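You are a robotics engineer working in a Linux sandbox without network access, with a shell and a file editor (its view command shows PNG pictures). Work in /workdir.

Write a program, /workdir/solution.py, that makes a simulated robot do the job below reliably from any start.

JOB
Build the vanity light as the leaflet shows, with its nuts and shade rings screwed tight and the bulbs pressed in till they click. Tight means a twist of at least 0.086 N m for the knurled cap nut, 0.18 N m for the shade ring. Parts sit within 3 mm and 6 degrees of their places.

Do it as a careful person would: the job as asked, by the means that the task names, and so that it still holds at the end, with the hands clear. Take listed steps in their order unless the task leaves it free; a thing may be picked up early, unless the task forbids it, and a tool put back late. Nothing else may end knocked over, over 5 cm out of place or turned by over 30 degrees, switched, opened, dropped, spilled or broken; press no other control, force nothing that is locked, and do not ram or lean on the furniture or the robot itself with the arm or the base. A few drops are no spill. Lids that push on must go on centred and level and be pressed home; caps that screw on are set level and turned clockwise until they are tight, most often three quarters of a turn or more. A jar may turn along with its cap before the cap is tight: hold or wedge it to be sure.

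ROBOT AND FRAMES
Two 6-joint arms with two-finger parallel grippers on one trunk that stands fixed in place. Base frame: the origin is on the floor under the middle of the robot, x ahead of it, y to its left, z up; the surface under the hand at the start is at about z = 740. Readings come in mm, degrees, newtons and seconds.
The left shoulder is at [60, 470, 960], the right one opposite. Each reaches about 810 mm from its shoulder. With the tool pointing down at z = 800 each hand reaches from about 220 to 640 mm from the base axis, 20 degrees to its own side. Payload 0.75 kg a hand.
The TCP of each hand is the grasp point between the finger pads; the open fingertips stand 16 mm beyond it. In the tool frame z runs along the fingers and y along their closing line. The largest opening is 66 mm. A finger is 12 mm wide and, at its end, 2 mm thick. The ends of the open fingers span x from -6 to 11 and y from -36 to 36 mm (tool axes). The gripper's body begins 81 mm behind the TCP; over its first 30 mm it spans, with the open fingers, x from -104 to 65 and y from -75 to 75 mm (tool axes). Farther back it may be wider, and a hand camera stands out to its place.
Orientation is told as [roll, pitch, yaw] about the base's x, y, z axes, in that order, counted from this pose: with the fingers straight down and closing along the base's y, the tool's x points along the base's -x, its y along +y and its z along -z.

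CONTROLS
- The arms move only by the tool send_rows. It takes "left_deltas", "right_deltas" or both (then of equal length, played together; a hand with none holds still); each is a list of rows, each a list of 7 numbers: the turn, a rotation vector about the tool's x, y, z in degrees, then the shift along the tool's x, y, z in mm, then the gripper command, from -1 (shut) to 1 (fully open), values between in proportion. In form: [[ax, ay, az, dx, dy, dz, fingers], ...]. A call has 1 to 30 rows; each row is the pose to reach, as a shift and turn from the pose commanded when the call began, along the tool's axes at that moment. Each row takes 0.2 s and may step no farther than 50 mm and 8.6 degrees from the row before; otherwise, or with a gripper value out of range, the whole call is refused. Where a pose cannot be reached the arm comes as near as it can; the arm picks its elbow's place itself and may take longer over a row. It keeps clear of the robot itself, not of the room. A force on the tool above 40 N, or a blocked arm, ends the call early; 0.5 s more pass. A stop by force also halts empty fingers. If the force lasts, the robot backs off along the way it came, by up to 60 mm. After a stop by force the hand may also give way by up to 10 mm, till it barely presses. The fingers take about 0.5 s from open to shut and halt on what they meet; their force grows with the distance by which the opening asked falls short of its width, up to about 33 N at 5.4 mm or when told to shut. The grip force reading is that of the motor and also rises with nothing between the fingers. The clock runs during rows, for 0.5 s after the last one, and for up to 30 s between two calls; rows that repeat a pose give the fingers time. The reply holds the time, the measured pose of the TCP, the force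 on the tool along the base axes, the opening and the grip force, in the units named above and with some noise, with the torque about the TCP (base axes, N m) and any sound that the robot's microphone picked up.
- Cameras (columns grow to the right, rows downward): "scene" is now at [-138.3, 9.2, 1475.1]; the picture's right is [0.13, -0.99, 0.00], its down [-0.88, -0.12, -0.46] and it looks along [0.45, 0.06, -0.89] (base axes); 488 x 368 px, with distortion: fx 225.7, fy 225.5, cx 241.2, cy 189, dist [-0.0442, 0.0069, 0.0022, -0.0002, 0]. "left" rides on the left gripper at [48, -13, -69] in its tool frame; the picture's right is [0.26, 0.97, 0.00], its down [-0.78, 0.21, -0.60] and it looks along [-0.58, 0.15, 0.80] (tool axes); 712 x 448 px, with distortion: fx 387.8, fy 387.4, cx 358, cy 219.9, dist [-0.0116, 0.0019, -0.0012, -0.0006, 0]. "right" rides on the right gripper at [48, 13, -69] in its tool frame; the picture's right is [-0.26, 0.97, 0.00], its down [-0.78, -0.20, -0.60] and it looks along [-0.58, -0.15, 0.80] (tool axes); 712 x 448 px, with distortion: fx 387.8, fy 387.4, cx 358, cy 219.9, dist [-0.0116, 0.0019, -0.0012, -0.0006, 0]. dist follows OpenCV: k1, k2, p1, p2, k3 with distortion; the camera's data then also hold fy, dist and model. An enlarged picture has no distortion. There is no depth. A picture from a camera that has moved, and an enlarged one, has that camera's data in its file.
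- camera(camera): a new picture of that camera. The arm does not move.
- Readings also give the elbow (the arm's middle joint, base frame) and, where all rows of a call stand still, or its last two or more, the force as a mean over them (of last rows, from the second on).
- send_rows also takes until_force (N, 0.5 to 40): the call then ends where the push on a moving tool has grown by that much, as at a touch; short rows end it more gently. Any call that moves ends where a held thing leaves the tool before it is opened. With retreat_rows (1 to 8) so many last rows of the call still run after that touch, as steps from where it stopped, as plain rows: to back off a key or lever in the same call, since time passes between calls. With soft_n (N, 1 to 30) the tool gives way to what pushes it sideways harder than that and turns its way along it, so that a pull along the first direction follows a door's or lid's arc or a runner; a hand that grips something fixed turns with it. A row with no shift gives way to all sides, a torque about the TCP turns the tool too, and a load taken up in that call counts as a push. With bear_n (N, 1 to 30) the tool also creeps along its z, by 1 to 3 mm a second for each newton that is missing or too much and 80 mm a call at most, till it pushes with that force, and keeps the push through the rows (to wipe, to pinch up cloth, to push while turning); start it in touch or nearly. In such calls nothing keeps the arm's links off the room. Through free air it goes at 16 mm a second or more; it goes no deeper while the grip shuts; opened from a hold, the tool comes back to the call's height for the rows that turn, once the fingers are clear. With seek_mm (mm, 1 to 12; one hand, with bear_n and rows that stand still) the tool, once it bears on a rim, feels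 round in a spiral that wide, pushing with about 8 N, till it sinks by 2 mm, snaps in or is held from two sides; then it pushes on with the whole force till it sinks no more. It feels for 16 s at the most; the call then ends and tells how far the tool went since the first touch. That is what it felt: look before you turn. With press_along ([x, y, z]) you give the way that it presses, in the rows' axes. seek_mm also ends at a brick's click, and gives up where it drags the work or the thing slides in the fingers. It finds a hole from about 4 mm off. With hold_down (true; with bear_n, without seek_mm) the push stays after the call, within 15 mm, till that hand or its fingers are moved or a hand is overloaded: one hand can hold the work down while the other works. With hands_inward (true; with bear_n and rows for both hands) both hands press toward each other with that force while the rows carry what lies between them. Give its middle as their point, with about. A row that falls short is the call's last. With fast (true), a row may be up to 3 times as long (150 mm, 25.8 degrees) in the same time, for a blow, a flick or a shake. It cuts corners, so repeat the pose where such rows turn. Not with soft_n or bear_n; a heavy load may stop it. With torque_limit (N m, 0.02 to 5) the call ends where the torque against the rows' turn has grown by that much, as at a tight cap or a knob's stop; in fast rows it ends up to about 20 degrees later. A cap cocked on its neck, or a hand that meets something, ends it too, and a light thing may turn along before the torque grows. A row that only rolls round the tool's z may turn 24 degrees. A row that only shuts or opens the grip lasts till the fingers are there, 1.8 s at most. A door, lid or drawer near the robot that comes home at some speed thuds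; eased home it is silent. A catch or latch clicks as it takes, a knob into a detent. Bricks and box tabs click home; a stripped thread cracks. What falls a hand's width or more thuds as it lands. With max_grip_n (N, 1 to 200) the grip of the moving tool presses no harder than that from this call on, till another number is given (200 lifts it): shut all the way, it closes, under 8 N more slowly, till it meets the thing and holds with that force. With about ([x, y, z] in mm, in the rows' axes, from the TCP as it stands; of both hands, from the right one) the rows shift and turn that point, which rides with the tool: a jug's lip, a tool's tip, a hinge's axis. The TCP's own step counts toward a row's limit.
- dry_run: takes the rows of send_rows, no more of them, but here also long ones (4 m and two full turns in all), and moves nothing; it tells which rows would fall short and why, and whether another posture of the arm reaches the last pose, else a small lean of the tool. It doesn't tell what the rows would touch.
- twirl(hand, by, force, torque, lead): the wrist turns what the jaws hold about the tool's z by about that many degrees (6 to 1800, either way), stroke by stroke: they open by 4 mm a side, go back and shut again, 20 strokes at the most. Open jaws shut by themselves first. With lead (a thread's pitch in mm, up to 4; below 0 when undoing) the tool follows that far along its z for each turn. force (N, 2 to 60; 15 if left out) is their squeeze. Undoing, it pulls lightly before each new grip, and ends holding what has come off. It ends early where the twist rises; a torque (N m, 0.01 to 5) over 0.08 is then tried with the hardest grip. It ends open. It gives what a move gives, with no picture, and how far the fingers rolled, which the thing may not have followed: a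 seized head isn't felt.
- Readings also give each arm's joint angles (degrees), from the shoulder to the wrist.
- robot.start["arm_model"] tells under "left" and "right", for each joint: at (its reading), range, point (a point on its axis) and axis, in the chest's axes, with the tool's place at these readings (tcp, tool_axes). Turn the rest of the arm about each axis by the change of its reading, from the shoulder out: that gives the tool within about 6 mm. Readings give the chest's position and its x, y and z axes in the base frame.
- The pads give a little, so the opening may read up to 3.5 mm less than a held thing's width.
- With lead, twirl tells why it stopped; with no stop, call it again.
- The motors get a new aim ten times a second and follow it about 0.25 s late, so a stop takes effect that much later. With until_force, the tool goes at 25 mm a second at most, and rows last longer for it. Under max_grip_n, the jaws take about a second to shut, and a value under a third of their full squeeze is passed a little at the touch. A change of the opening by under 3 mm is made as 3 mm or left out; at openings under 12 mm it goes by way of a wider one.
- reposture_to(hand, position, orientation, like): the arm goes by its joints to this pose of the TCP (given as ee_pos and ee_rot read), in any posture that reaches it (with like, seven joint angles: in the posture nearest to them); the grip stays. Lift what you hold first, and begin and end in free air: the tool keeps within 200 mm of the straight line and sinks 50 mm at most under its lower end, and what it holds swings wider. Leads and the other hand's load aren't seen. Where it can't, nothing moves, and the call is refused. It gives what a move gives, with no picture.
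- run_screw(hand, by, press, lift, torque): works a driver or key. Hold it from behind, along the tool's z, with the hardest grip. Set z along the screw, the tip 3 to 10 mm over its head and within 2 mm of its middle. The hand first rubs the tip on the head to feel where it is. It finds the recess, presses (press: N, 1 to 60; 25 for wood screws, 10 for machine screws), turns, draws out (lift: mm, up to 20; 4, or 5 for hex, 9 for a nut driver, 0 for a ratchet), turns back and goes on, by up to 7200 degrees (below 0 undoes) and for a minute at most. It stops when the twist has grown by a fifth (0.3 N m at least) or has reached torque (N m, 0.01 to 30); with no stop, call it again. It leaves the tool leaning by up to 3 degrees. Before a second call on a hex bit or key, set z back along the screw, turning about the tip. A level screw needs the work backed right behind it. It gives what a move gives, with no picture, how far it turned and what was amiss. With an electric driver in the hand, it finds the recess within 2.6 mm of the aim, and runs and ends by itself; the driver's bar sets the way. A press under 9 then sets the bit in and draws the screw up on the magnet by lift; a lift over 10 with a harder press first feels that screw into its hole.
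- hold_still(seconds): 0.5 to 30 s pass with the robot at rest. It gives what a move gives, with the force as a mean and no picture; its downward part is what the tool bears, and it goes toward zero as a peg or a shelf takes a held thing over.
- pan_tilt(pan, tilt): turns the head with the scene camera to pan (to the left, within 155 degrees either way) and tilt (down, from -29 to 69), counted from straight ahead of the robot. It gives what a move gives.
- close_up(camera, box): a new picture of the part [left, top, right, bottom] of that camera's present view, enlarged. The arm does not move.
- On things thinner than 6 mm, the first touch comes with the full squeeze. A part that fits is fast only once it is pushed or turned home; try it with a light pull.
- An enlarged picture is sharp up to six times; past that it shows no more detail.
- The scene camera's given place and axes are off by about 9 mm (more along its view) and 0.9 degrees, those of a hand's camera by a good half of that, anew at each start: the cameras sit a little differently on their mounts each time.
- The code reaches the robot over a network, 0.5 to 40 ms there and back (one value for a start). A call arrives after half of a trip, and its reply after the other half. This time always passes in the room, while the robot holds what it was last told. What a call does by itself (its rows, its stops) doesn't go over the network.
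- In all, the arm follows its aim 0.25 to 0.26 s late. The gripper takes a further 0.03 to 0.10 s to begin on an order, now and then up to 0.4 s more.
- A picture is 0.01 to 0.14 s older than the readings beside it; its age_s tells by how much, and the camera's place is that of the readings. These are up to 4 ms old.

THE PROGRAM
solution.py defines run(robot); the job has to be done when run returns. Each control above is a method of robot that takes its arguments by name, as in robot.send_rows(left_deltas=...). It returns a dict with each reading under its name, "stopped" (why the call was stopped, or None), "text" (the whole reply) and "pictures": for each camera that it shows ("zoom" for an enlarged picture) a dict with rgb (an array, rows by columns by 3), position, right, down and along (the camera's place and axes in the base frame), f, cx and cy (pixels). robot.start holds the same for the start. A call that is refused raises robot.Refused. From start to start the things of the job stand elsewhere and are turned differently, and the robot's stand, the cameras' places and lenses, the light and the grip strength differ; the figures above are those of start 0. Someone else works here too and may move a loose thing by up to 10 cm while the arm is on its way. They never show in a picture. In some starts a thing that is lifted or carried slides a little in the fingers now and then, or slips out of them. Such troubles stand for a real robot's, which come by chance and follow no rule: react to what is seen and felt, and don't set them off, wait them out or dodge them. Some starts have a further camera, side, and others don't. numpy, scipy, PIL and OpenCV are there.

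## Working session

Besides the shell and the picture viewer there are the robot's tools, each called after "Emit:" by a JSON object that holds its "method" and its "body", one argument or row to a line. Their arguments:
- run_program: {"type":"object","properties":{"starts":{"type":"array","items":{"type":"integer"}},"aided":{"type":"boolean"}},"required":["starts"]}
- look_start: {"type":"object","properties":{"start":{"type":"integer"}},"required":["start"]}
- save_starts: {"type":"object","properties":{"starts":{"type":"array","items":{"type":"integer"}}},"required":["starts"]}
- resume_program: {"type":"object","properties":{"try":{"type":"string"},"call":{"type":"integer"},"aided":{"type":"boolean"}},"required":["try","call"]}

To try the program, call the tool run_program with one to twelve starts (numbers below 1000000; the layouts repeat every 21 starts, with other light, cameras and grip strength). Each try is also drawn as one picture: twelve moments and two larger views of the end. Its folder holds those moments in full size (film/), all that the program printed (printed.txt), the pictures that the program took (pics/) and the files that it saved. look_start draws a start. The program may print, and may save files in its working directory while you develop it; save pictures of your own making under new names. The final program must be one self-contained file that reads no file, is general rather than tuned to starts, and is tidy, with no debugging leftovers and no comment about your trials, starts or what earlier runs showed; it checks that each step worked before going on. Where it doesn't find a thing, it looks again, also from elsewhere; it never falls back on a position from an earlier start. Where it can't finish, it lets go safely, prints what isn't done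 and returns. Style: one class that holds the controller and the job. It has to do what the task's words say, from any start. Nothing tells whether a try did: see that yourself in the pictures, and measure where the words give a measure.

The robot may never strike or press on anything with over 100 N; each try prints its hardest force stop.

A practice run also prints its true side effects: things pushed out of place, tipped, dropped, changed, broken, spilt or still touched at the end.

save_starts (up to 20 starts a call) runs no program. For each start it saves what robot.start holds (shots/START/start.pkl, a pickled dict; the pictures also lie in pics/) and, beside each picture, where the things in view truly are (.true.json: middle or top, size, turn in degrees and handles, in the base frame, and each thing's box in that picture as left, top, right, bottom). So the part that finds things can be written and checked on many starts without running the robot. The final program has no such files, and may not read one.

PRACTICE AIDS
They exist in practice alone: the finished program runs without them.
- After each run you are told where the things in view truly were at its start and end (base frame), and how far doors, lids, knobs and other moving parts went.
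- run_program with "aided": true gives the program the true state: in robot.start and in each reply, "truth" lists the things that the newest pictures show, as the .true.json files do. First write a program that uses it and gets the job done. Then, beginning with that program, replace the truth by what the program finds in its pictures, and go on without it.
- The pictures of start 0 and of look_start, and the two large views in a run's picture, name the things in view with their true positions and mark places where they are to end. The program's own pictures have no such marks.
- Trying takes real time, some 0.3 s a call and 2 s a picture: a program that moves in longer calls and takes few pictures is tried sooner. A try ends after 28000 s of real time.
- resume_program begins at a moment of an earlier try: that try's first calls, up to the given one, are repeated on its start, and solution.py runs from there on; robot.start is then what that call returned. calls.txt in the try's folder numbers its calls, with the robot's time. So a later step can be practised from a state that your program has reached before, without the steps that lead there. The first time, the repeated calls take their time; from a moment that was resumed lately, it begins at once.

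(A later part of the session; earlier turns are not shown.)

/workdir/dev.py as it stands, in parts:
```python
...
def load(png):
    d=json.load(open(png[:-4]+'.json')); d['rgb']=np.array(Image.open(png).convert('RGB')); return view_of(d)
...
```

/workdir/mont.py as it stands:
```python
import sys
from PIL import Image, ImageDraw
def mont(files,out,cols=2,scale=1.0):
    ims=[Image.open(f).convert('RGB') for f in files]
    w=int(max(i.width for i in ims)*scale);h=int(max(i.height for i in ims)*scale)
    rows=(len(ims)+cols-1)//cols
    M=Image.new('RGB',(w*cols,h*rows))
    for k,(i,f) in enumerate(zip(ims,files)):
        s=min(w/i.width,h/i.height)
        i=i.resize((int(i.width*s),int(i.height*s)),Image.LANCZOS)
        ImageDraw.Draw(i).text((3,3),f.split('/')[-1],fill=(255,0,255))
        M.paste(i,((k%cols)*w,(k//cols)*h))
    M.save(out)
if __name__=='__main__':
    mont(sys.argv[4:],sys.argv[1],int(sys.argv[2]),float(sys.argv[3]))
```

```bash
cd /workdir && cat src/job.py
```

```text
class VanityLight:
    """Builds the vanity light. Poses are in the base frame, as the calibrated arms know it."""

    def __init__(self, robot):
        self.robot = robot
        self.reply = robot.start
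        self.fixture = None
        self.mounted = []
        self.arms = [self.new_arm("left", 1), self.new_arm("right", -1)]
        self.take_readings(robot.start)

    # ------------------------------------------------------------ where the arms are

    def new_arm(self, name, side):
        start = self.robot.start
        shoulder = np.array(start["arm_model"][name]["point"][1]) + np.round(start["chest position"])
        arm = Record(name=name, side=side, shoulder=shoulder, error=np.zeros(18), sightings=[], mount=camera_mount(side),
                     lead=np.zeros((2, 6)), way=np.ones(6, int), aim=None, opening=OPENING, held=None)
        arm.told_mount = inverse(self.told_pose(arm, start)) @ view_of(start["pictures"][name]).T
        return arm

    @staticmethod
    def told_pose(arm, reply):
        R = Rotation.from_euler("xyz", reply[arm.name + "_ee_rot"], degrees=True).as_matrix()
        return pose(reply[arm.name + "_ee_pos"], R @ DOWN)

    def take_readings(self, reply):
        self.reply = reply
        for arm in self.arms:
            arm.q = backward(shifted(self.told_pose(arm, reply), -arm.shoulder))[0]
            arm.gap = reply[arm.name + "_finger_gap"]

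    @staticmethod
    def tool(arm, q=None):
        """The pose of the fingers at the joint readings q, or at the present ones."""
        e = arm.error
        T = forward((arm.q if q is None else q) + e[:6])[0]
        return pose(arm.shoulder + e[6:9], turn(e[9:12])) @ T @ moved(pose(), e[12:])

    @staticmethod
    def joints(arm, T):
        """The inverse of tool(), for one pose or many, with the wrist's distance from the shoulder."""
        e = arm.error
        q, distance = backward(inverse(pose(arm.shoulder + e[6:9], turn(e[9:12]))) @ T @ inverse(moved(pose(), e[12:])))
        return q - e[:6], distance

    def calibrate(self, with_fixture=False):
        """Fits the arms' errors, and if asked the fixture's place, to all sightings of the fixture."""
        for _ in range(3):
            H = np.diag(1 / np.r_[ARM_SPREAD, ARM_SPREAD, np.array([300, 300, 1]) * (1 if with_fixture else 1e-7)] ** 2)
            g = -H @ np.r_[self.arms[0].error, self.arms[1].error, 0, 0, 0]
            for k, arm in enumerate(self.arms):
                for seen in arm.sightings:
                    tool = self.tool(arm, seen.q)
                    T, p, R = tool @ seen.T, tool[:3, 3], tool[:3, :3]
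                    J = np.zeros((6, 39))
                    J[:, 18 * k:18 * k + 18] = np.hstack([forward(seen.q + arm.error[:6])[1], lever(p - arm.shoulder),
                                                          np.kron(np.eye(2), R)])
                    J = lever(T[:3, 3] - p) @ J
                    J[[0, 1, 5], [36, 37, 38]] = -1
                    miss = difference(self.fixture, T)
                    weight = seen.weight / max(1.0, math.sqrt(miss @ seen.weight @ miss / 9))
                    H += J.T @ weight @ J
                    g += J.T @ weight @ miss
            step = np.linalg.solve(H, g)
            for k, arm in enumerate(self.arms):
                arm.error = arm.error + step[18 * k:18 * k + 18]
            self.fixture = moved(self.fixture, np.r_[step[36:38], 0, 0, 0, step[38]])

    # ------------------------------------------------------------ moving

    def lead(self, arm, q):
        """How far the joints' commands must lead them, going the way that they last went."""
        return (friction(q) + arm.lead)[arm.way, range(6)]

    def jump(self, arm, T):
        """Goes to T by the joints. From then on the commanded pose is known, which rows count from."""
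        q = self.joints(arm, T)[0]
        arm.way = (q > arm.q).astype(int)
        arm.aim = q + self.lead(arm, q)
        aim = shifted(forward(arm.aim)[0], arm.shoulder)
        angles = Rotation.from_matrix(aim[:3, :3] @ DOWN).as_euler("xyz", degrees=True)
        self.take_readings(self.robot.reposture_to(hand=arm.name, position=aim[:3, 3].tolist(), orientation=angles.tolist()))

    def rows_for(self, arm, path):
        """Rows that carry the soft joints along a path of (joint readings, opening) in spite of their friction."""
        back, last, rows = inverse(forward(arm.aim)[0]), arm.q, []
        arm.asked = np.zeros(6, bool)
        for q, opening in path:
            if q is not None:
                go = abs(q - last) > np.where((q > last) == arm.way, 0.3, 1) * LEAST_STEP
                arm.way = np.where(go, q > last, arm.way)
                arm.aim = np.where(go, q + self.lead(arm, q), arm.aim)
                arm.asked |= go
                last = np.where(go, q, last)
            T, arm.opening = back @ forward(arm.aim)[0], opening
            rows.append(np.r_[np.degrees(rotvec(T)), T[:3, 3], 2 * opening / OPENING - 1])
        return rows

    def follow(self, *moves, learn=True, **options):
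        """Plays paths, given as pairs of arm and path, together. Tells whether they ran to their end."""
        length = max(len(path) for _, path in moves)
        for first in range(0, length, 30):
            rows = {}
            for arm, path in moves:
                path = (path + [(None, path[-1][1])] * length)[first:min(first + 30, length)]
                rows[arm.name + "_deltas"] = np.array(self.rows_for(arm, path))
            if any(map(too_long, rows.values())):
                options["fast"] = True
            self.take_readings(self.robot.send_rows(**{k: v.tolist() for k, v in rows.items()}, **options))
            if self.reply["stopped"]:
                for arm, _ in moves:
                    arm.aim = arm.q
                return False
        for arm, _ in moves:
            if learn and self.joints(arm, self.tool(arm))[1] < 580:
                surprise = np.clip(arm.aim - arm.q - self.lead(arm, arm.q), -0.006, 0.006)
                arm.lead[arm.way, range(6)] += 0.25 * surprise * arm.asked
        return True

    def path_through(self, arm, poses, opening=None, pace=1.0, taut=False):
        """Evenly paced rows from the present pose through poses, easing out at the end. If taut, a first row
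        takes up the joints' slack, so that the tool sets out straight."""
        poses = [self.tool(arm)] + list(poses)
        steps = [difference(b, a) for a, b in zip(poses, poses[1:])]
        times = np.r_[0, np.cumsum([max(np.linalg.norm(s[:3]) / 60, np.linalg.norm(s[3:]) / 0.27, 1e-6) / pace for s in steps])]
        ease = min(0.2, 0.3 * times[-1])
        at = np.r_[np.linspace(0, times[-1] - ease, math.ceil(times[-1] - ease) + 1)[1:], times[-1]]
        legs = np.clip(np.searchsorted(times, at) - 1, 0, len(steps) - 1)
        way = [moved(poses[i], steps[i] * (t - times[i]) / (times[i + 1] - times[i])) for i, t in zip(legs, at)]
        joints = list(self.joints(arm, np.array(way))[0])
        if taut:
            joints.insert(0, arm.q + np.clip(joints[0] - arm.q, -1.1 * LEAST_STEP, 1.1 * LEAST_STEP))
        return [(q, arm.opening if opening is None else opening) for q in joints]

    def go(self, arm, *poses, opening=None, pace=1.0, taut=False, **options):
        return self.follow((arm, self.path_through(arm, poses, opening, pace, taut)), **options)

    def settle(self, arm, goal, point, within, way=UP):
        """Brings a point of the tool's frame onto the line along way on which it lies at the pose goal.
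        The wrist does the fine part. Returns how far off the point still is."""
        across = np.eye(3) - np.outer(way, way)
        for attempt in range(4):
            T = self.tool(arm)
            miss = difference(goal @ pose(point), T @ pose(point))
            off = np.linalg.norm(across @ miss[:3])
            if off < within * (1 + 0.3 * attempt) and abs(miss[:3] @ way) < 3 or attempt == 3:
                return off
            J = lever(T[:3, :3] @ point) @ forward(arm.q + arm.error[:6])[1]
            weight = np.diag([0, 0, 0] + [1 / 0.012] * 3)
            weight[:3, :3] = across / 0.05 + np.outer(way, way) / 1.6
            for free in ([3, 4], [3, 4, 5], [0, 3, 4, 5], [0, 2, 3, 4, 5], [0, 1, 2, 3, 4, 5]):
                step = np.zeros(6)
                step[free] = np.linalg.lstsq(weight @ J[:, free], weight @ miss, rcond=None)[0]
                if np.linalg.norm(weight @ (miss - J @ step)) < 1.8:
                    break
            self.follow((arm, [(arm.q + step, arm.opening)]))

    # ------------------------------------------------------------ looking

    def snap(self, arm, box=None):
        """A picture from the hand, or an enlarged part of it."""
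        if box is None:
            view = view_of(self.robot.camera(camera=arm.name)["pictures"][arm.name])
        else:
            view = view_of(self.robot.close_up(camera=arm.name, box=[float(v) for v in box])["pictures"]["zoom"])
        view.arm, view.gap = arm, arm.gap
        view.q = backward(shifted(view.T @ inverse(arm.told_mount), -arm.shoulder))[0]
        return self.placed(view)

    def placed(self, view):
        """Gives a view its camera's pose and what blocks it, by the present calibration."""
        view.tool = self.tool(view.arm, view.q)
        view.T = view.tool @ view.arm.mount
        view.screens = [(solid, view.tool) for solid in finger_screens(view.gap)]
        return view

    def find_mount(self, arm, views):
        """Finds how the camera sits on the hand from where the fingers show."""
        rgb = np.median([view.rgb for view in views], 0).astype(np.uint8)
        still = [Record(**{**vars(view), "T": pose(), "screens": []}) for view in views]
        blend = Record(**{**vars(still[0]), "image": cv2.GaussianBlur(np.log(rgb.astype(np.float32) + 25), (0, 0), 0.8)})
        solids = [(solid, inverse(camera_mount(arm.side))) for solid in fingers(views[0].gap)]
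        starts = [(score, pose(np.r_[shift * (100 + depth) / blend.f, depth])) for depth in range(-16, 17, 4)
                  for score, shift in scored_shifts(blend, edges_of(blend, [(s, shifted(T, UP * depth)) for s, T in solids]), 90, 2)]
        fits = [fit_body([blend], solids, T, spread_of(6, 0.6), reaches=(14, 8, 4, 2), prior=pose())
                for _, T in sorted(starts, key=lambda start: -start[0])[:8]]
        fit = fit_body(still, solids, max(fits, key=lambda f: f.score).T, spread_of(5, 0.5), reaches=(4, 2, 2), prior=pose())
        arm.mount = camera_mount(arm.side) @ inverse(fit.T)
        return fit.score

    def fixture_fit(self, view, guesses, radius):
        """The best fit of the fixture near any of the guessed poses, with the camera's pose in doubt."""
        starts = []
        for T in guesses:
            edges = edges_of(view, [(s, T @ P) for s, P in FIXTURE], view.screens, 8)
            if len(edges.X) > 60:
                starts += [(score * min(1, len(edges.X) / 200) ** 0.3, shift, T, edges) for score, shift in scored_shifts(view, edges, radius, 2)]
        fits = []
        for _, shift, T, edges in sorted(starts, key=lambda s: -s[0])[:4]:
            middle = edges.X.mean(0)
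            T = shifted(T, on_level(view, project(view, middle) + shift, middle[2]) - middle)
            fits.append(fit_body([view], FIXTURE, T, spread_of(25, 4), reaches=(14, 10, 6, 3, 2), spacing=7))
        return max(fits, key=lambda f: f.score * min(1, f.count / 200) ** 0.3, default=None)

    def add_sighting(self, view, fit):
        slack = lever(fit.T[:3, 3] - view.tool[:3, 3])
        spread = 2 * np.linalg.inv(fit.information + 1e-6 * np.eye(6)) + slack @ spread_of([0.4, 0.4, 0.8], 0.15) @ slack.T
        view.arm.sightings.append(Record(q=view.q, T=inverse(view.tool) @ fit.T, weight=np.linalg.inv(spread)))
```

```bash
cd /workdir && cat exp7.py harness.py build.py rp.py
```

```text
D6=np.array([1,1,1,57.3,57.3,57.3])
class Dev(VanityLight):
    def survey(self):
        L,R=self.arms; V={'left':[],'right':[]}
        def at(a,y): return pose([235,y,1100],spins(2,math.radians(-15*a.side))@DOWN)
        self.jump(L,at(L,700)); self.jump(R,at(R,-340))
        for a in self.arms: V[a.name].append(self.snap(a))
        for l,r in ((450,-200),(200,-80)):
            self.follow((L,self.path_through(L,[at(L,l)])),(R,self.path_through(R,[at(R,r)])))
            for a in self.arms: V[a.name].append(self.snap(a))
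        self.T={}
        for r in [self.robot.start]+[l[2] for l in self.robot.log]:
            for t in r.get('truth',[]): self.T[(t['name'],tuple(t['centre']))]=t
        g=np.mean([t['centre'] for t in self.T.values() if 'gasket' in t['name']],0); self.fixture=pose([g[0]-130,g[1]-125,MAT])
        self.note(list(self.T))
        for a in self.arms:
            self.note('mount',self.find_mount(a,V[a.name]))
            for v in V[a.name]:
                self.placed(v); f=self.fixture_fit(v,[moved(self.fixture,[0,0,0,0,0,y]) for y in (-.05,0,.05)],60)
                if f and f.score>.5 and f.count>100: self.add_sighting(v,f); self.calibrate()
    def near(self,name,x,y):
        return min((t for t in self.T.values() if name in t['name']),key=lambda t:math.hypot(t['centre'][0]-x,t['centre'][1]-y))
    def over(self,arm,p,yaw=None):
        b=math.atan2(p[1]-arm.shoulder[1],p[0]-arm.shoulder[0])
        return pose(p,spins(2,b if yaw is None else math.radians(yaw))@DOWN)
    def state(self,a,tag,T=None):
        r=self.reply; t=self.tool(a)
        self.note(tag,'tcp',t[:3,3]-self.fixture[:3,3],'err',None if T is None else difference(t,T)*D6,'F',r[a.name+'_force'],'Tz',r[a.name+'_ft_torque'][2],'q6 %.1f'%np.degrees(a.q[5]),'gap',a.gap,'grip',r[a.name+'_grasp_force'])
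    def look(self,a,zoom=False,fit=False):
        v=self.last=self.snap(a)
        if fit:
            f=fit_body([v],FIXTURE[:1]+FIXTURE[2:]+(self.mounted or FIXTURE[1:2]),self.fixture,spread_of(4,1),[(SHAPES[a.held.kind],v.tool@a.held.T)] if a.held else [],reaches=(14,10,6,3,2))
            self.note('look',round(f.score,2),f.count,difference(f.T@inverse(self.fixture)@v.tool,v.tool)*D6)
            if f.score>.45 and f.count>60: self.add_sighting(v,f); self.calibrate(); self.placed(v)
        if zoom:
            u=project(v,carry(v.tool,[1.5,0,18])); self.snap(a,[u[0]-178,max(u[1]-112,0),u[0]+178,max(u[1]-112,0)+224])
        for t in self.robot.log[-1][2].get('truth',[]):
            if np.linalg.norm(np.array(t['centre'])-v.tool[:3,3])<80: self.note('   truth',t['name'],np.array(t['centre'])-self.fixture[:3,3],'in tool',carry(inverse(v.tool),t['centre']),t['yaw'],t['tilt'])
        return v
    def follow(self,*m,may=False,**k):
        ok=super().follow(*m,**k); assert ok or may; return ok
    def fitpart(self,v,kind,T,spread,least=.45):
        S=SHAPES[kind]; f=fit_body([v],[(S,pose(-S.middle))],T@pose(S.middle),spread,reaches=(20,14,8,4,2)); P=f.T@pose(-S.middle)
        self.note('fit',kind,round(f.score,2),f.count,difference(P,T)*D6,'in tool',(inverse(v.tool)@P)[:3,3]); assert f.score>least; return P
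    def fly(self,a,P,opening=None,z=905):
        top=self.tool(a); top[2,3]=max(top[2,3],z); Q=P.copy(); Q[2,3]=max(Q[2,3],z); self.go(a,top,Q,P,opening=opening)
    def pick(self,a,kind,P,grip,open_to,spread=spread_of([5,5,2],1),rise=30,**k):
        self.fly(a,P@grip@pose([0,0,-65]),open_to); P=self.fitpart(self.look(a),kind,P,spread); T=P@grip
        pre=T@pose([0,0,-(8 if kind in('gasket','bar','cup') else 14)-(SHAPES[kind].middle[2]*2-4 if kind!='bulb' and kind!='shade' else 8)])
        self.go(a,pre,taut=True); self.state(a,'pre',pre); self.note('settle',self.settle(a,pre,np.array([0,0,16.]),0.7,T[:3,2]))
        self.go(a,T,pace=.5); self.state(a,'at',T); self.follow((a,[(None,0)]),**k); self.state(a,'shut',T); H=inverse(self.tool(a))@P
        T=self.tool(a); self.go(a,shifted(T,[0,0,rise]),pace=.25,taut=True); self.state(a,'lifted',shifted(T,[0,0,rise])); v=self.look(a)
        a.held=Record(kind=kind,T=inverse(v.tool)@self.fitpart(v,kind,v.tool@H,spread_of(2,4),.35))
    def best(self,a,poses,q6=0):
        q,d=self.joints(a,np.array(poses)); cost=np.maximum(d-560,0)/10+(np.maximum(LIMITS[0]-q,0)+np.maximum(q-LIMITS[1],0)).sum(1)*100+abs(q[:,5]-q6)*.5+abs(q[:,3])*.5+np.maximum(.7-q[:,4],0)*5
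        i=np.argmin(cost); self.note('best',i,cost[i],np.degrees(q[i]),d[i]); return i
    def spun(self,a,p,grip,q6=0):
        Rs=[spins(2,t) for t in np.radians(np.arange(0,360,10))]
        return pose(p,Rs[self.best(a,[pose(p,R)@grip for R in Rs],q6)])
    def onto(self,a,y,z,R=None,q6=0):
        P=self.spun(a,carry(self.fixture,[0,y,z]),inverse(a.held.T),q6) if R is None else pose(carry(self.fixture,[0,y,z]),R)
        self.fly(a,shifted(P@inverse(a.held.T),[0,0,35]),z=880); self.look(a,fit=True); T=P@inverse(a.held.T); self.go(a,T,taut=True); self.state(a,'hover',T)
        v=self.look(a,zoom=True,fit=a.held.kind!='bar'); a.held.T=inverse(v.tool)@self.fitpart(v,a.held.kind,v.tool@a.held.T,spread_of(1,2),.3); T=P@inverse(a.held.T)
        self.note('settle',self.settle(a,T,a.held.T[:3,3],0.45)); self.state(a,'settled',T); return T
    def down(self,a,T,steps):
        for d in steps:
            G=shifted(T,[0,0,-d]); ok=self.go(a,G,pace=.2,learn=False,may=True); self.state(a,f'down {d}',G)
            if self.tool(a)[2,3]-G[2,3]>3.5 or not ok: return False
        return True
    def raw(self,a,name,**k):
        self.take_readings(getattr(self.robot,name)(**k)); self.state(a,name)
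        if self.reply['stopped']: a.aim=a.q
    def rows(self,a,rows,**k): self.raw(a,'send_rows',**{a.name+'_deltas':rows},**k)
    def still(self,a,n=3,**k): self.rows(a,[[0,0,0,0,0,0,2*a.opening/66-1]]*n,**k)
    def leave(self,a,opening,kind,y,z,**k):
        self.follow((a,[(None,opening)]),**k); self.state(a,'open'); self.jump(a,self.tool(a)@pose([0,0,-50])); a.held=None; self.mounted.append((SHAPES[kind],pose([0,y,z]))); self.look(a,zoom=True,fit=True); self.last=None; self.robot.keep()
    def foot(self,name,x,y):
        t=self.near(name,x,y); return np.array(t['centre'])-[0,0,t['size'][2]/2]
    def upright(self,a,kind,name,x,y,tips,open_to,q6=0,**k):
        grip=pose([0,0,tips+16],DOWN)@pose([-1.5,0,0]); self.pick(a,kind,self.spun(a,self.foot(name,x,y),grip,q6),grip,open_to,**k)
    def screw(self,a,open_to,limit):
        for stroke in range(4):
            n=int((math.radians(168)-a.q[5])/math.radians(24)); self.note('stroke rows',n)
            for part in (n//2,n-n//2):
                self.rows(a,[[0,0,24*(i+1),0,0,0,-1] for i in range(part)],bear_n=3,torque_limit=limit)
                if self.reply['stopped']: break
            if self.reply['stopped']: break
            self.look(a); o=2*open_to/66-1
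            self.rows(a,[[0,0,0,0,0,0,o]]+[[0,0,-24*(i+1),0,0,0,o] for i in range(7)]); self.rows(a,[[0,0,-24*(i+1),0,0,0,o] for i in range(6)]+[[0,0,-144,0,0,0,-1]])
        self.look(a,zoom=True)
        for d in (2,2,2):
            self.rows(a,[[0,0,d,0,0,0,-1]]*3)
        self.look(a)
    def nut(self):
        L,R=self.arms; self.go(R,self.over(R,[330,-330,950]))
        self.pick(L,'bar',pose(self.foot('bar',327,50)),pose([0,0,21],spins(2,-math.pi/2)@DOWN),66)
        T=self.onto(L,0,SOCKET_TOP+3-19,R=np.eye(3))
        if not self.down(L,T,[10,20,44,51]) and self.tool(L)[2,3]>MAT+42: self.still(L,bear_n=4,seek_mm=3)
        self.leave(L,66,'bar',0,16); self.go(L,self.over(L,[330,330,950]))
        self.upright(R,'nut','nut',420,-320,3,34); T=self.onto(R,-70,STUD_TOP+3,q6=-2)
        self.down(R,T,[6,10,14]); self.look(R); self.last=None; self.robot.keep()
        if self.tool(R)[2,3]-T[2,3]>-4.5: self.still(R,bear_n=4,seek_mm=3); self.look(R)
        self.screw(R,26,.12); self.leave(R,30,'nut',-70,38)
    def shade(self,a,x,y,sy):
        t=math.radians(18); d=np.array([-1.,0,0]); z=-UP*math.cos(t)-d*math.sin(t); xx=np.cross(UP,d)*a.side
        grip=pose(d*57.3+UP*23.7,np.c_[xx,np.cross(z,xx),z])@pose([-4,0,-16]); p=self.foot('dish',x,y)
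        P=pose(p,spins(2,math.atan2(p[1]-a.shoulder[1],p[0]-60))); self.best(a,[P@grip]); self.pick(a,'shade',P,grip,22)
        p=carry(self.fixture,[0,sy,0]); T=self.onto(a,sy,SOCKET_TOP+4,spins(2,math.atan2(p[1]-a.shoulder[1],p[0]-60))); self.down(a,T,[10,26,48]); self.look(a); self.leave(a,16,'shade',sy,35)
    def ring(self):
        L,R=self.arms; self.go(L,self.over(L,[330,400,950])); self.shade(R,562,-307,-140)
        self.upright(R,'ring','ring',548,-157,6,60); T=self.onto(R,-140,SOCKET_TOP+3); self.down(R,T,[7,12,18,24]); self.look(R); self.last=None; self.robot.keep()
        if self.tool(R)[2,3]-T[2,3]>-5: self.still(R,bear_n=4,seek_mm=3); self.look(R)
        self.raw(R,'twirl',hand='right',by=500,force=20,torque=0.3,lead=2.5); self.look(R); self.leave(R,56,'ring',-140,62)
    def bulb(self):
        L,R=self.arms; self.go(R,self.over(R,[330,-330,950]))
        self.upright(L,'gasket','gasket',573,255,-1.5,64); T=self.onto(L,0,SOCKET_TOP+3); self.down(L,T,[8,25]); self.look(L); self.leave(L,60,'gasket',0,35)
        c=np.array(self.near('bulb',342,574)['centre']); S=SHAPES['bulb']; mid=pose(-S.middle)
        self.fly(L,self.over(L,c+[-20,0,130]),66); v=self.look(L)
        f=max((fit_body([v],[(S,mid)],pose(c,spins(2,a)@spins(1,math.radians(76))),spread_of(4,[3,3,15]),reaches=(20,14,8,4,2)) for a in np.arange(12)*math.pi/6),key=lambda f:f.score)
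        B=f.T@mid; self.note('bulb',f.score,B[:3,3],B[:3,2]); b=unit(-B[:3,2]*[1,1,0]); t=math.radians(40)
        z=-UP*math.cos(t)+b*math.sin(t); x=UP*math.sin(t)+b*math.cos(t); T=pose(carry(B,[0,0,GLOBE]),np.c_[x,np.cross(z,x),z])@pose([-3,0,-8]); self.best(L,[T])
        self.pick(L,'bulb',B,inverse(B)@T,64,spread=spread_of(4,4),rise=50)
        R0=self.spun(L,carry(self.fixture,[0,140,SOCKET_TOP]),inverse(L.held.T)); self.go(L,shifted(self.tool(L),[0,0,90]),pose([380,300,880],R0)@inverse(L.held.T))
        T=self.onto(L,140,SOCKET_TOP+4,R0); self.last=None; self.robot.keep(); self.down(L,T,[8,12,16]); self.look(L); way=(-L.held.T[:3,2]).tolist()
        for n in (8,16,24):
            self.still(L,n=5,bear_n=n,press_along=way); self.look(L)
            if 'click' in self.robot.log[-2][2]['text']: break
        self.leave(L,58,'bulb',140,68)
    def main(self):
        self.survey(); [self.nut,self.ring,self.bulb][int(os.getcwd().split('start')[-1])//21]()
import os, pickle, time, traceback
class Logged:
    """dev only: logs all calls (pictures without pixels: they lie in pics/)"""
    def __init__(self, robot):
        self.r=robot; self.start=robot.start; self.Refused=robot.Refused; self.log=[]; self.job=None; self.notes=open('notes.txt','w'); self.t=robot.start.get('time_s',0); self.n=0; self.t0=time.time()
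    def strip(self,r): return {**r,'pictures':{c:{a:b for a,b in p.items() if a!='rgb'} for c,p in r['pictures'].items()}}
    def note(self,*a): print(f'[{self.n} {self.t:.1f}]',*a,file=self.notes,flush=True)
    def __getattr__(self,n):
        f=getattr(self.r,n)
        def call(**k):
            try: r=f(**k)
            except self.Refused as e: self.note('REFUSED',n,e); raise
            self.t=r.get('time_s',self.t); self.n+=1
            st={a.name:dict(aim=None if a.aim is None else a.aim.copy(),way=a.way.copy(),lead=a.lead.copy(),asked=getattr(a,'asked',None),before=a.q.copy()) for a in self.job.arms} if self.job else None
            self.log.append((n,k,self.strip(r),st))
            if r['stopped']: self.note('STOPPED',n,r['stopped'])
            for line in r['text'].split('\n'):
                if n not in('camera','close_up') and not line.startswith(('time_s','left_','right_','chest','head pan','left joints','right joints','stops so far','stopped in')) and line.strip(): self.note('   >',n,line[:400])
            return r
        return call
    def save(self): pickle.dump((self.strip(self.start),self.log),open('log.pkl','wb')); self.note('real seconds',round(time.time()-self.t0))
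    def keep(self):
        pickle.dump({k:v for k,v in vars(self.job).items() if k not in('robot','note','reply')},open(f'state_{self.n}.pkl','wb')); self.note('KEPT',self.n)
def run(robot):
    np.set_printoptions(precision=2,suppress=True,linewidth=200)
    r=Logged(robot)
    if 'RESUME' in globals():
        job=Dev.__new__(Dev); job.robot=r; r.n=RESUME[1]
        if os.path.exists(f'/workdir/runs/{RESUME[0]}/state_{r.n}.pkl'):
            vars(job).update(pickle.load(open(f'/workdir/runs/{RESUME[0]}/state_{r.n}.pkl','rb'))); job.reply=robot.start
    else: job=Dev(r)
    r.job=job; job.note=r.note
    try: job.main()
    except Exception:
        r.note(traceback.format_exc()); print(traceback.format_exc()[-300:])
    finally: r.save()
"""python3 build.py [dev files...]: concatenates the parts into solution.py (and lib.py without dev parts)"""
import sys
parts=['vision','arms','things','job']
s=''.join(open(f'/workdir/src/{p}.py').read().rstrip('\n')+'\n' for p in parts)
open('/workdir/lib.py','w').write(s)
if sys.argv[1:]!=['lib']:
    open('/workdir/solution.py','w').write(s+''.join('\n\n'+open(f).read() for f in sys.argv[1:]))
"""dev: replay of logged runs with lib.py"""
import pickle,json,glob,os,sys,time
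from lib import *
from PIL import Image
np.set_printoptions(precision=2,suppress=True,linewidth=200)
D6=np.array([1,1,1,57.3,57.3,57.3])
def fill(r): return {**r,'pictures':{c:{**p,'rgb':np.array(Image.open(p['file']).convert('RGB'))} for c,p in r['pictures'].items()}}
class Replay:
    class Refused(Exception): pass
    def __init__(self,run):
        self.run=run; s,self.log=pickle.load(open(f'/workdir/runs/{run}/log.pkl','rb')); self.n=0
        files=sorted(glob.glob(f'/workdir/runs/{run}/pics/*.png'),key=lambda f:int(os.path.basename(f).split('_')[0]))
        for c,p in s['pictures'].items(): p['file']=[f for f in files if f.endswith(f'_{c}.png')][0]
        files=[f for f in files if f not in [p['file'] for p in s['pictures'].values()]]
        self.start=fill(s)
        for l in self.log:
            for c,p in l[2]['pictures'].items():
                while not files[0].endswith(f'_{c}.png'): files.pop(0)
                p['file']=files.pop(0)
    def __getattr__(self,name):
        def call(**k):
            n,kk,r,st=self.log[self.n]; self.n+=1
            assert n==name,(self.n,n,name)
            return fill(r)
        return call
def views(run):
    """job and all views of a run, by call number"""
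    R=Replay(run); job=VanityLight(R); V={}
    for i,(n,k,r,st) in enumerate(R.log):
        if 'time_s' in r: job.take_readings(r)
        if n in('camera','close_up') and k['camera'] in('left','right'):
            R.n=i; arm=job.arms[k['camera']=='right']; V[i+1]=job.snap(arm,k.get('box')); V[i+1].zoom=n=='close_up'; V[i+1].n=i+1
    T={}
    for r in [R.start]+[l[2] for l in R.log]:
        for t in r.get('truth',[]): T[(t['name'],tuple(np.round(np.array(t['centre'])/4)))]=t
    return job,V,list(T.values())
def fixture_of(truth):
    g=np.mean([t['centre'] for t in truth if 'gasket' in t['name']],0); return pose([g[0]-130,g[1]-125,749])
def draw(view,solids,screens=(),scale=1,col=(0,255,0),img=None,spacing=4):
    if img is None: img=cv2.resize(view.rgb,None,fx=scale,fy=scale,interpolation=cv2.INTER_CUBIC)
    if solids:
        e=edges_of(view,solids,list(screens)+getattr(view,'screens',[]),spacing)
        for u in e.uv:
            p=np.round((u+0.5)*scale-0.5).astype(int); cv2.circle(img,tuple(map(int,p)),1 if scale>1.5 else 0,col,-1)
    return img
def crop(view,img,X,size,scale=1):
    u=((project(view,np.array(X,float))+.5)*scale).astype(int); p=np.pad(img,((size,size),(size,size),(0,0))); u=np.clip(u,0,np.array(img.shape[1::-1]))
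    return p[u[1]+size//2:u[1]+size//2+size,u[0]+size//2:u[0]+size//2+size]
def save(img,name='/workdir/m1.png'): Image.fromarray(img).save(name)
def grid(imgs,cols):
    h=max(i.shape[0] for i in imgs);w=max(i.shape[1] for i in imgs);rows=(len(imgs)+cols-1)//cols
    M=np.zeros((rows*h,cols*w,3),np.uint8)
    for k,i in enumerate(imgs): M[k//cols*h:k//cols*h+i.shape[0],k%cols*w:k%cols*w+i.shape[1]]=i
    return M
```

```bash
cd /workdir; python3 -c "
import pickle
s,log=pickle.load(open('runs/012_start26/log.pkl','rb'))
for i in (54,56,58): print(i+1,log[i][0],log[i][2]['text']); print()
"; cat runs/012_start26/printed.txt | tail -40; tail -15 runs/012_start26/calls.txt
```

```text
55 send_rows time_s: 43.6
left_ee_pos: [326.5, 392.5, 947.9]
left_ee_rot: [-3.2, 0.5, -14.4]
left_force: [-1.5, 0.6, 1.5]
left_ft_torque: [0.02, 0.05, 0.04]
left_finger_gap: 66.0
left_grasp_force: 0.0
left_joint angles: [13.9, -10.6, 0.0, 123.9, 3.5, 67.3, -1.9]
left_elbow: [62.9, 469.2, 1265.9]
right_ee_pos: [439.3, -87.1, 837.5]
right_ee_rot: [-0.7, -1.0, 42.1]
right_force: [1.0, -0.1, 16.5]
right_ft_torque: [-0.2, 0.17, -0.03]
right_finger_gap: 43.9
right_grasp_force: 27.3
right_joint angles: [45.6, 44.2, 0.0, 64.6, -0.8, 70.3, 3.7]
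right_elbow: [236.1, -290.1, 1133.8]
right joints allow a turn about the tool's z of: [170.0, -180.0]
chest position: [-0.5, -0.1, 959.9]
chest axes: [[1.0, 0.0, 0.0003], [0.0, 1.0, 0.0001], [-0.0003, -0.0001, 1.0]]
head pan, tilt: [7.2, 58.3]

57 twirl time_s: 104.6
left_ee_pos: [326.6, 392.8, 947.0]
left_ee_rot: [-3.2, 0.6, -14.4]
left_force: [0.3, 0.5, 0.0]
left_mean force: [-0.18, -0.02, 0.16]
left_ft_torque: [-0.03, 0.0, 0.0]
left_finger_gap: 66.0
left_grasp_force: 0.0
left_joint angles: [13.9, -10.4, 0.0, 123.9, 3.5, 67.3, -2.0]
left_elbow: [64.0, 468.9, 1266.1]
right_ee_pos: [444.4, -82.3, 823.8]
right_ee_rot: [-0.7, 0.0, -106.8]
right_force: [2.1, 2.2, 2.1]
right_mean force: [0.76, 1.18, 1.34]
right_ft_torque: [-0.05, 0.12, -0.01]
right_finger_gap: 66.0
right_grasp_force: 0.1
right_joint angles: [45.0, 47.7, 0.0, 60.6, 0.7, 71.9, 151.6]
right_elbow: [245.0, -284.8, 1118.1]
chest position: [-0.2, -0.0, 959.9]
chest axes: [[1.0, 0.0, 0.0], [0.0, 1.0, 0.0], [0.0, 0.0, 1.0]]
head pan, tilt: [7.2, 58.3]
fingers rolled: 160.0
strokes: 5

59 send_rows time_s: 105.5
left_ee_pos: [326.6, 392.8, 947.0]
left_ee_rot: [-3.2, 0.6, -14.4]
left_force: [-0.9, -0.1, -0.3]
left_mean force: [-0.39, 0.46, -0.01]
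left_ft_torque: [-0.01, -0.03, 0.03]
left_finger_gap: 66.0
left_grasp_force: 0.1
left_joint angles: [13.9, -10.4, 0.0, 123.9, 3.5, 67.3, -2.0]
left_elbow: [64.0, 468.9, 1266.1]
right_ee_pos: [443.4, -83.6, 823.7]
right_ee_rot: [-0.9, -0.3, -106.8]
right_force: [-6.5, -6.9, -0.4]
right_mean force: [-4.38, -4.02, 0.78]
right_ft_torque: [0.08, -0.13, -0.01]
right_finger_gap: 56.1
right_grasp_force: 0.0
right_joint angles: [45.0, 47.7, 0.0, 60.6, 0.7, 72.3, 151.5]
right_elbow: [245.0, -284.8, 1118.1]
right joints allow a turn about the tool's z of: [20.0, -320.0]
chest position: [-0.2, -0.0, 959.9]
chest axes: [[1.0, 0.0, 0.0], [0.0, 1.0, 0.0], [0.0, 0.0, 1.0]]
head pan, tilt: [7.2, 58.3]

48 39.6 s send_rows
49 39.6 s camera
50 40.8 s send_rows
51 40.8 s camera
52 40.9 s close_up
53 41.8 s send_rows
54 42.7 s send_rows
55 43.6 s send_rows
56 43.7 s camera
57 104.6 s twirl
58 104.6 s camera
59 105.5 s send_rows
60 106.4 s reposture_to
61 106.4 s camera
62 106.5 s close_up
```

```bash
cd /workdir && rm -f m1.png && python3 mont.py m1.png 3 0.8 runs/012_start26/pics/0{44_right,56_right,58_right,59_zoom,64_right}.png runs/012_start5/pics/044_right.png runs/012_start47/pics/015_left.png runs/012_start5/pics/039_left.png runs/012_start5/pics/040_zoom.png; ls runs/012_start26/pics | tail -8
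```

```text
064_right.json
064_right.png
067_right.json
067_right.png
070_right.json
070_right.png
071_zoom.json
071_zoom.png
```

View /workdir/m1.png

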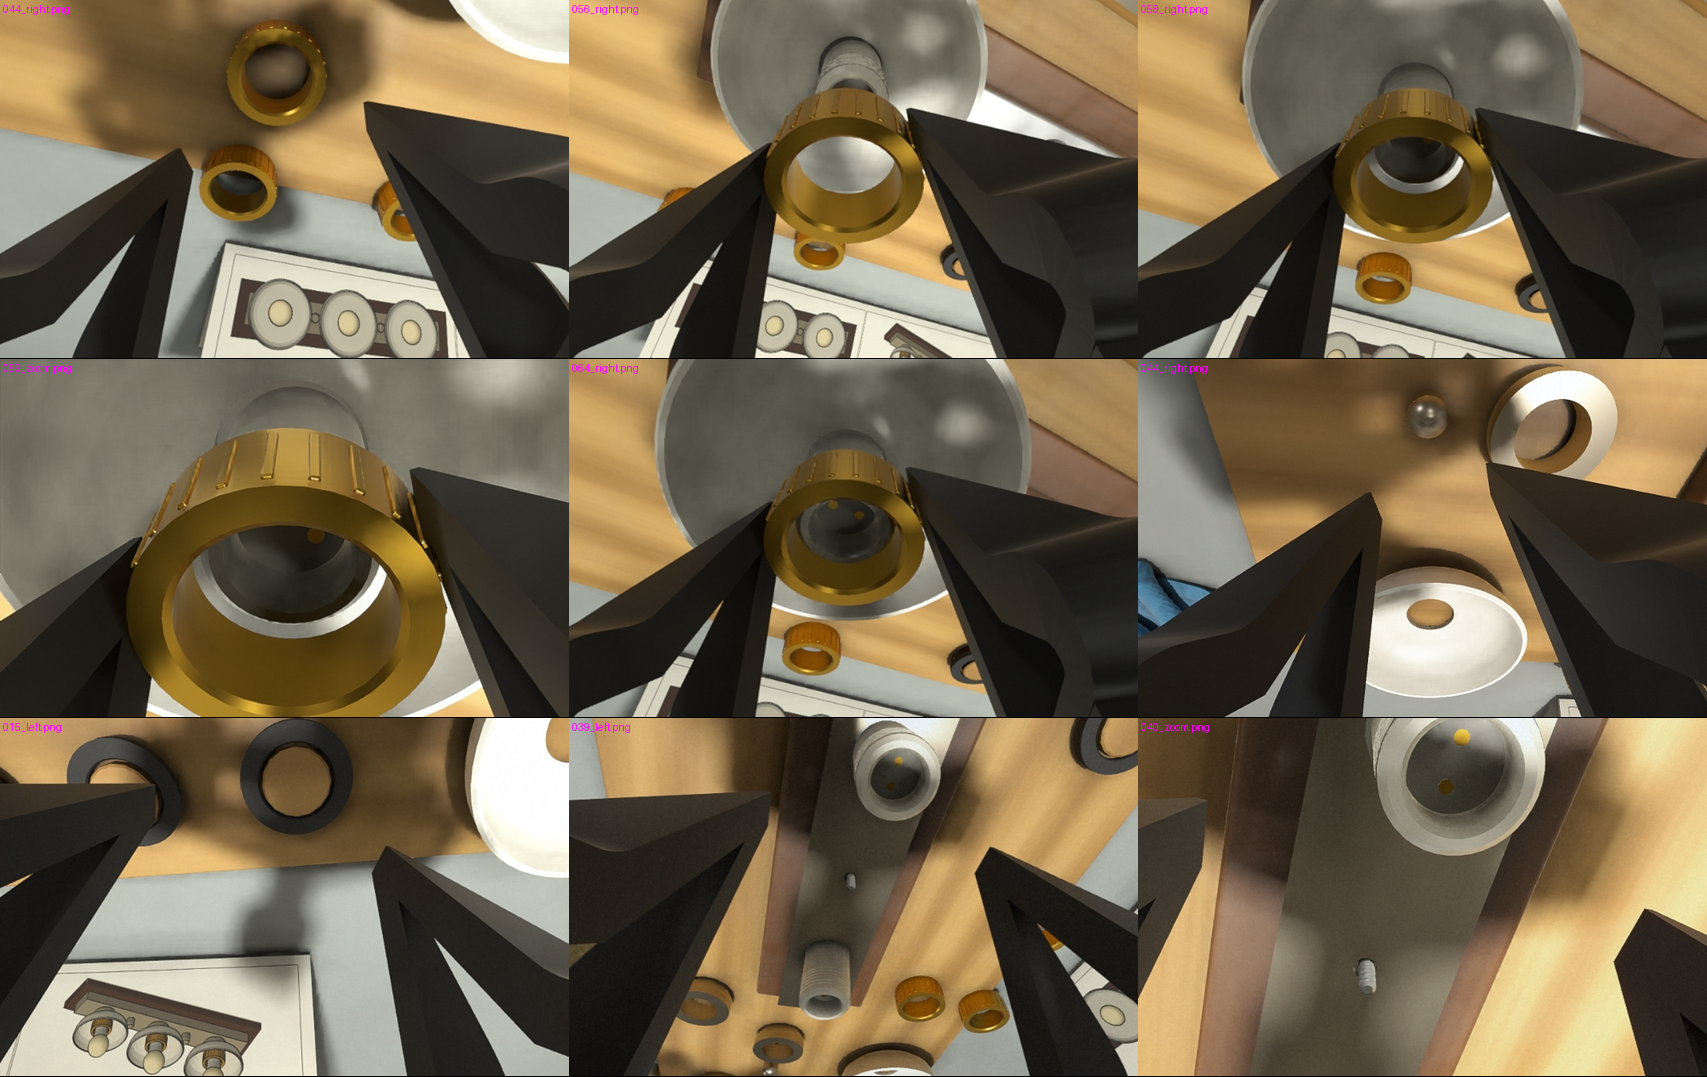

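```bash
cd /workdir && cat an13.py | head -40; cat an12.py | head -50
```

```text
from rp import *
def get(run):
    job,V,truth=pickle.load(open(f'/tmp/{run}.pkl','rb'))
    for v in V.values(): v.image=cv2.GaussianBlur(np.log(v.rgb.astype(np.float32)+25),(0,0),0.8)
    return job,V,truth
if __name__=='__main__':
    job,V,truth=get('007_start0'); ims=[]
    print(list(V),[t for t in truth if 'bulb' in t['name']][0])
    for n,y in ((45,140),(55,0),(64,70),(71,140)):
        v=V[n]; f=fit_body([v],FIXTURE,job.fixture,spread_of(4,1),reaches=(8,6,3,2)); X=carry(f.T,[0,y,70 if y!=70 else 40])
        ims.append(crop(v,draw(v,[(s,f.T@P) for s,P in FIXTURE],scale=2,spacing=8),X,500,2))
    for n in (39,41):
        if n in V: ims.append(cv2.resize(V[n].rgb[:250,230:480],None,fx=2,fy=2,interpolation=cv2.INTER_CUBIC))
    save(grid(ims,3))
from rp import *
out={}
for run in sorted(glob.glob('runs/008_*'))+['runs/007_start0']:
    run=run[5:]; job,V,truth=views(run); job.fixture=fixture_of(truth); t=time.time(); msg=''
    for a in job.arms:
        base=[v for v in V.values() if v.arm is a and not v.zoom and v.gap>65]
        msg+=' mount %.2f'%job.find_mount(a,base[:4])
        for v in base:
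            job.placed(v); f=job.fixture_fit(v,[moved(job.fixture,[0,0,0,0,0,y]) for y in (-.05,0,.05)],60)
            if f: msg+=' (%.2f,%d)'%(f.score,f.count)
            if f and f.score>.5 and f.count>100: job.add_sighting(v,f); job.calibrate()
    print(run,msg,round(time.time()-t,1))
    for v in V.values(): job.placed(v); v.__dict__.pop('maps',None); v.__dict__.pop('image')
    job.robot=None; job.reply=None
    pickle.dump((job,V,truth),open(f'/tmp/{run}.pkl','wb'))
```

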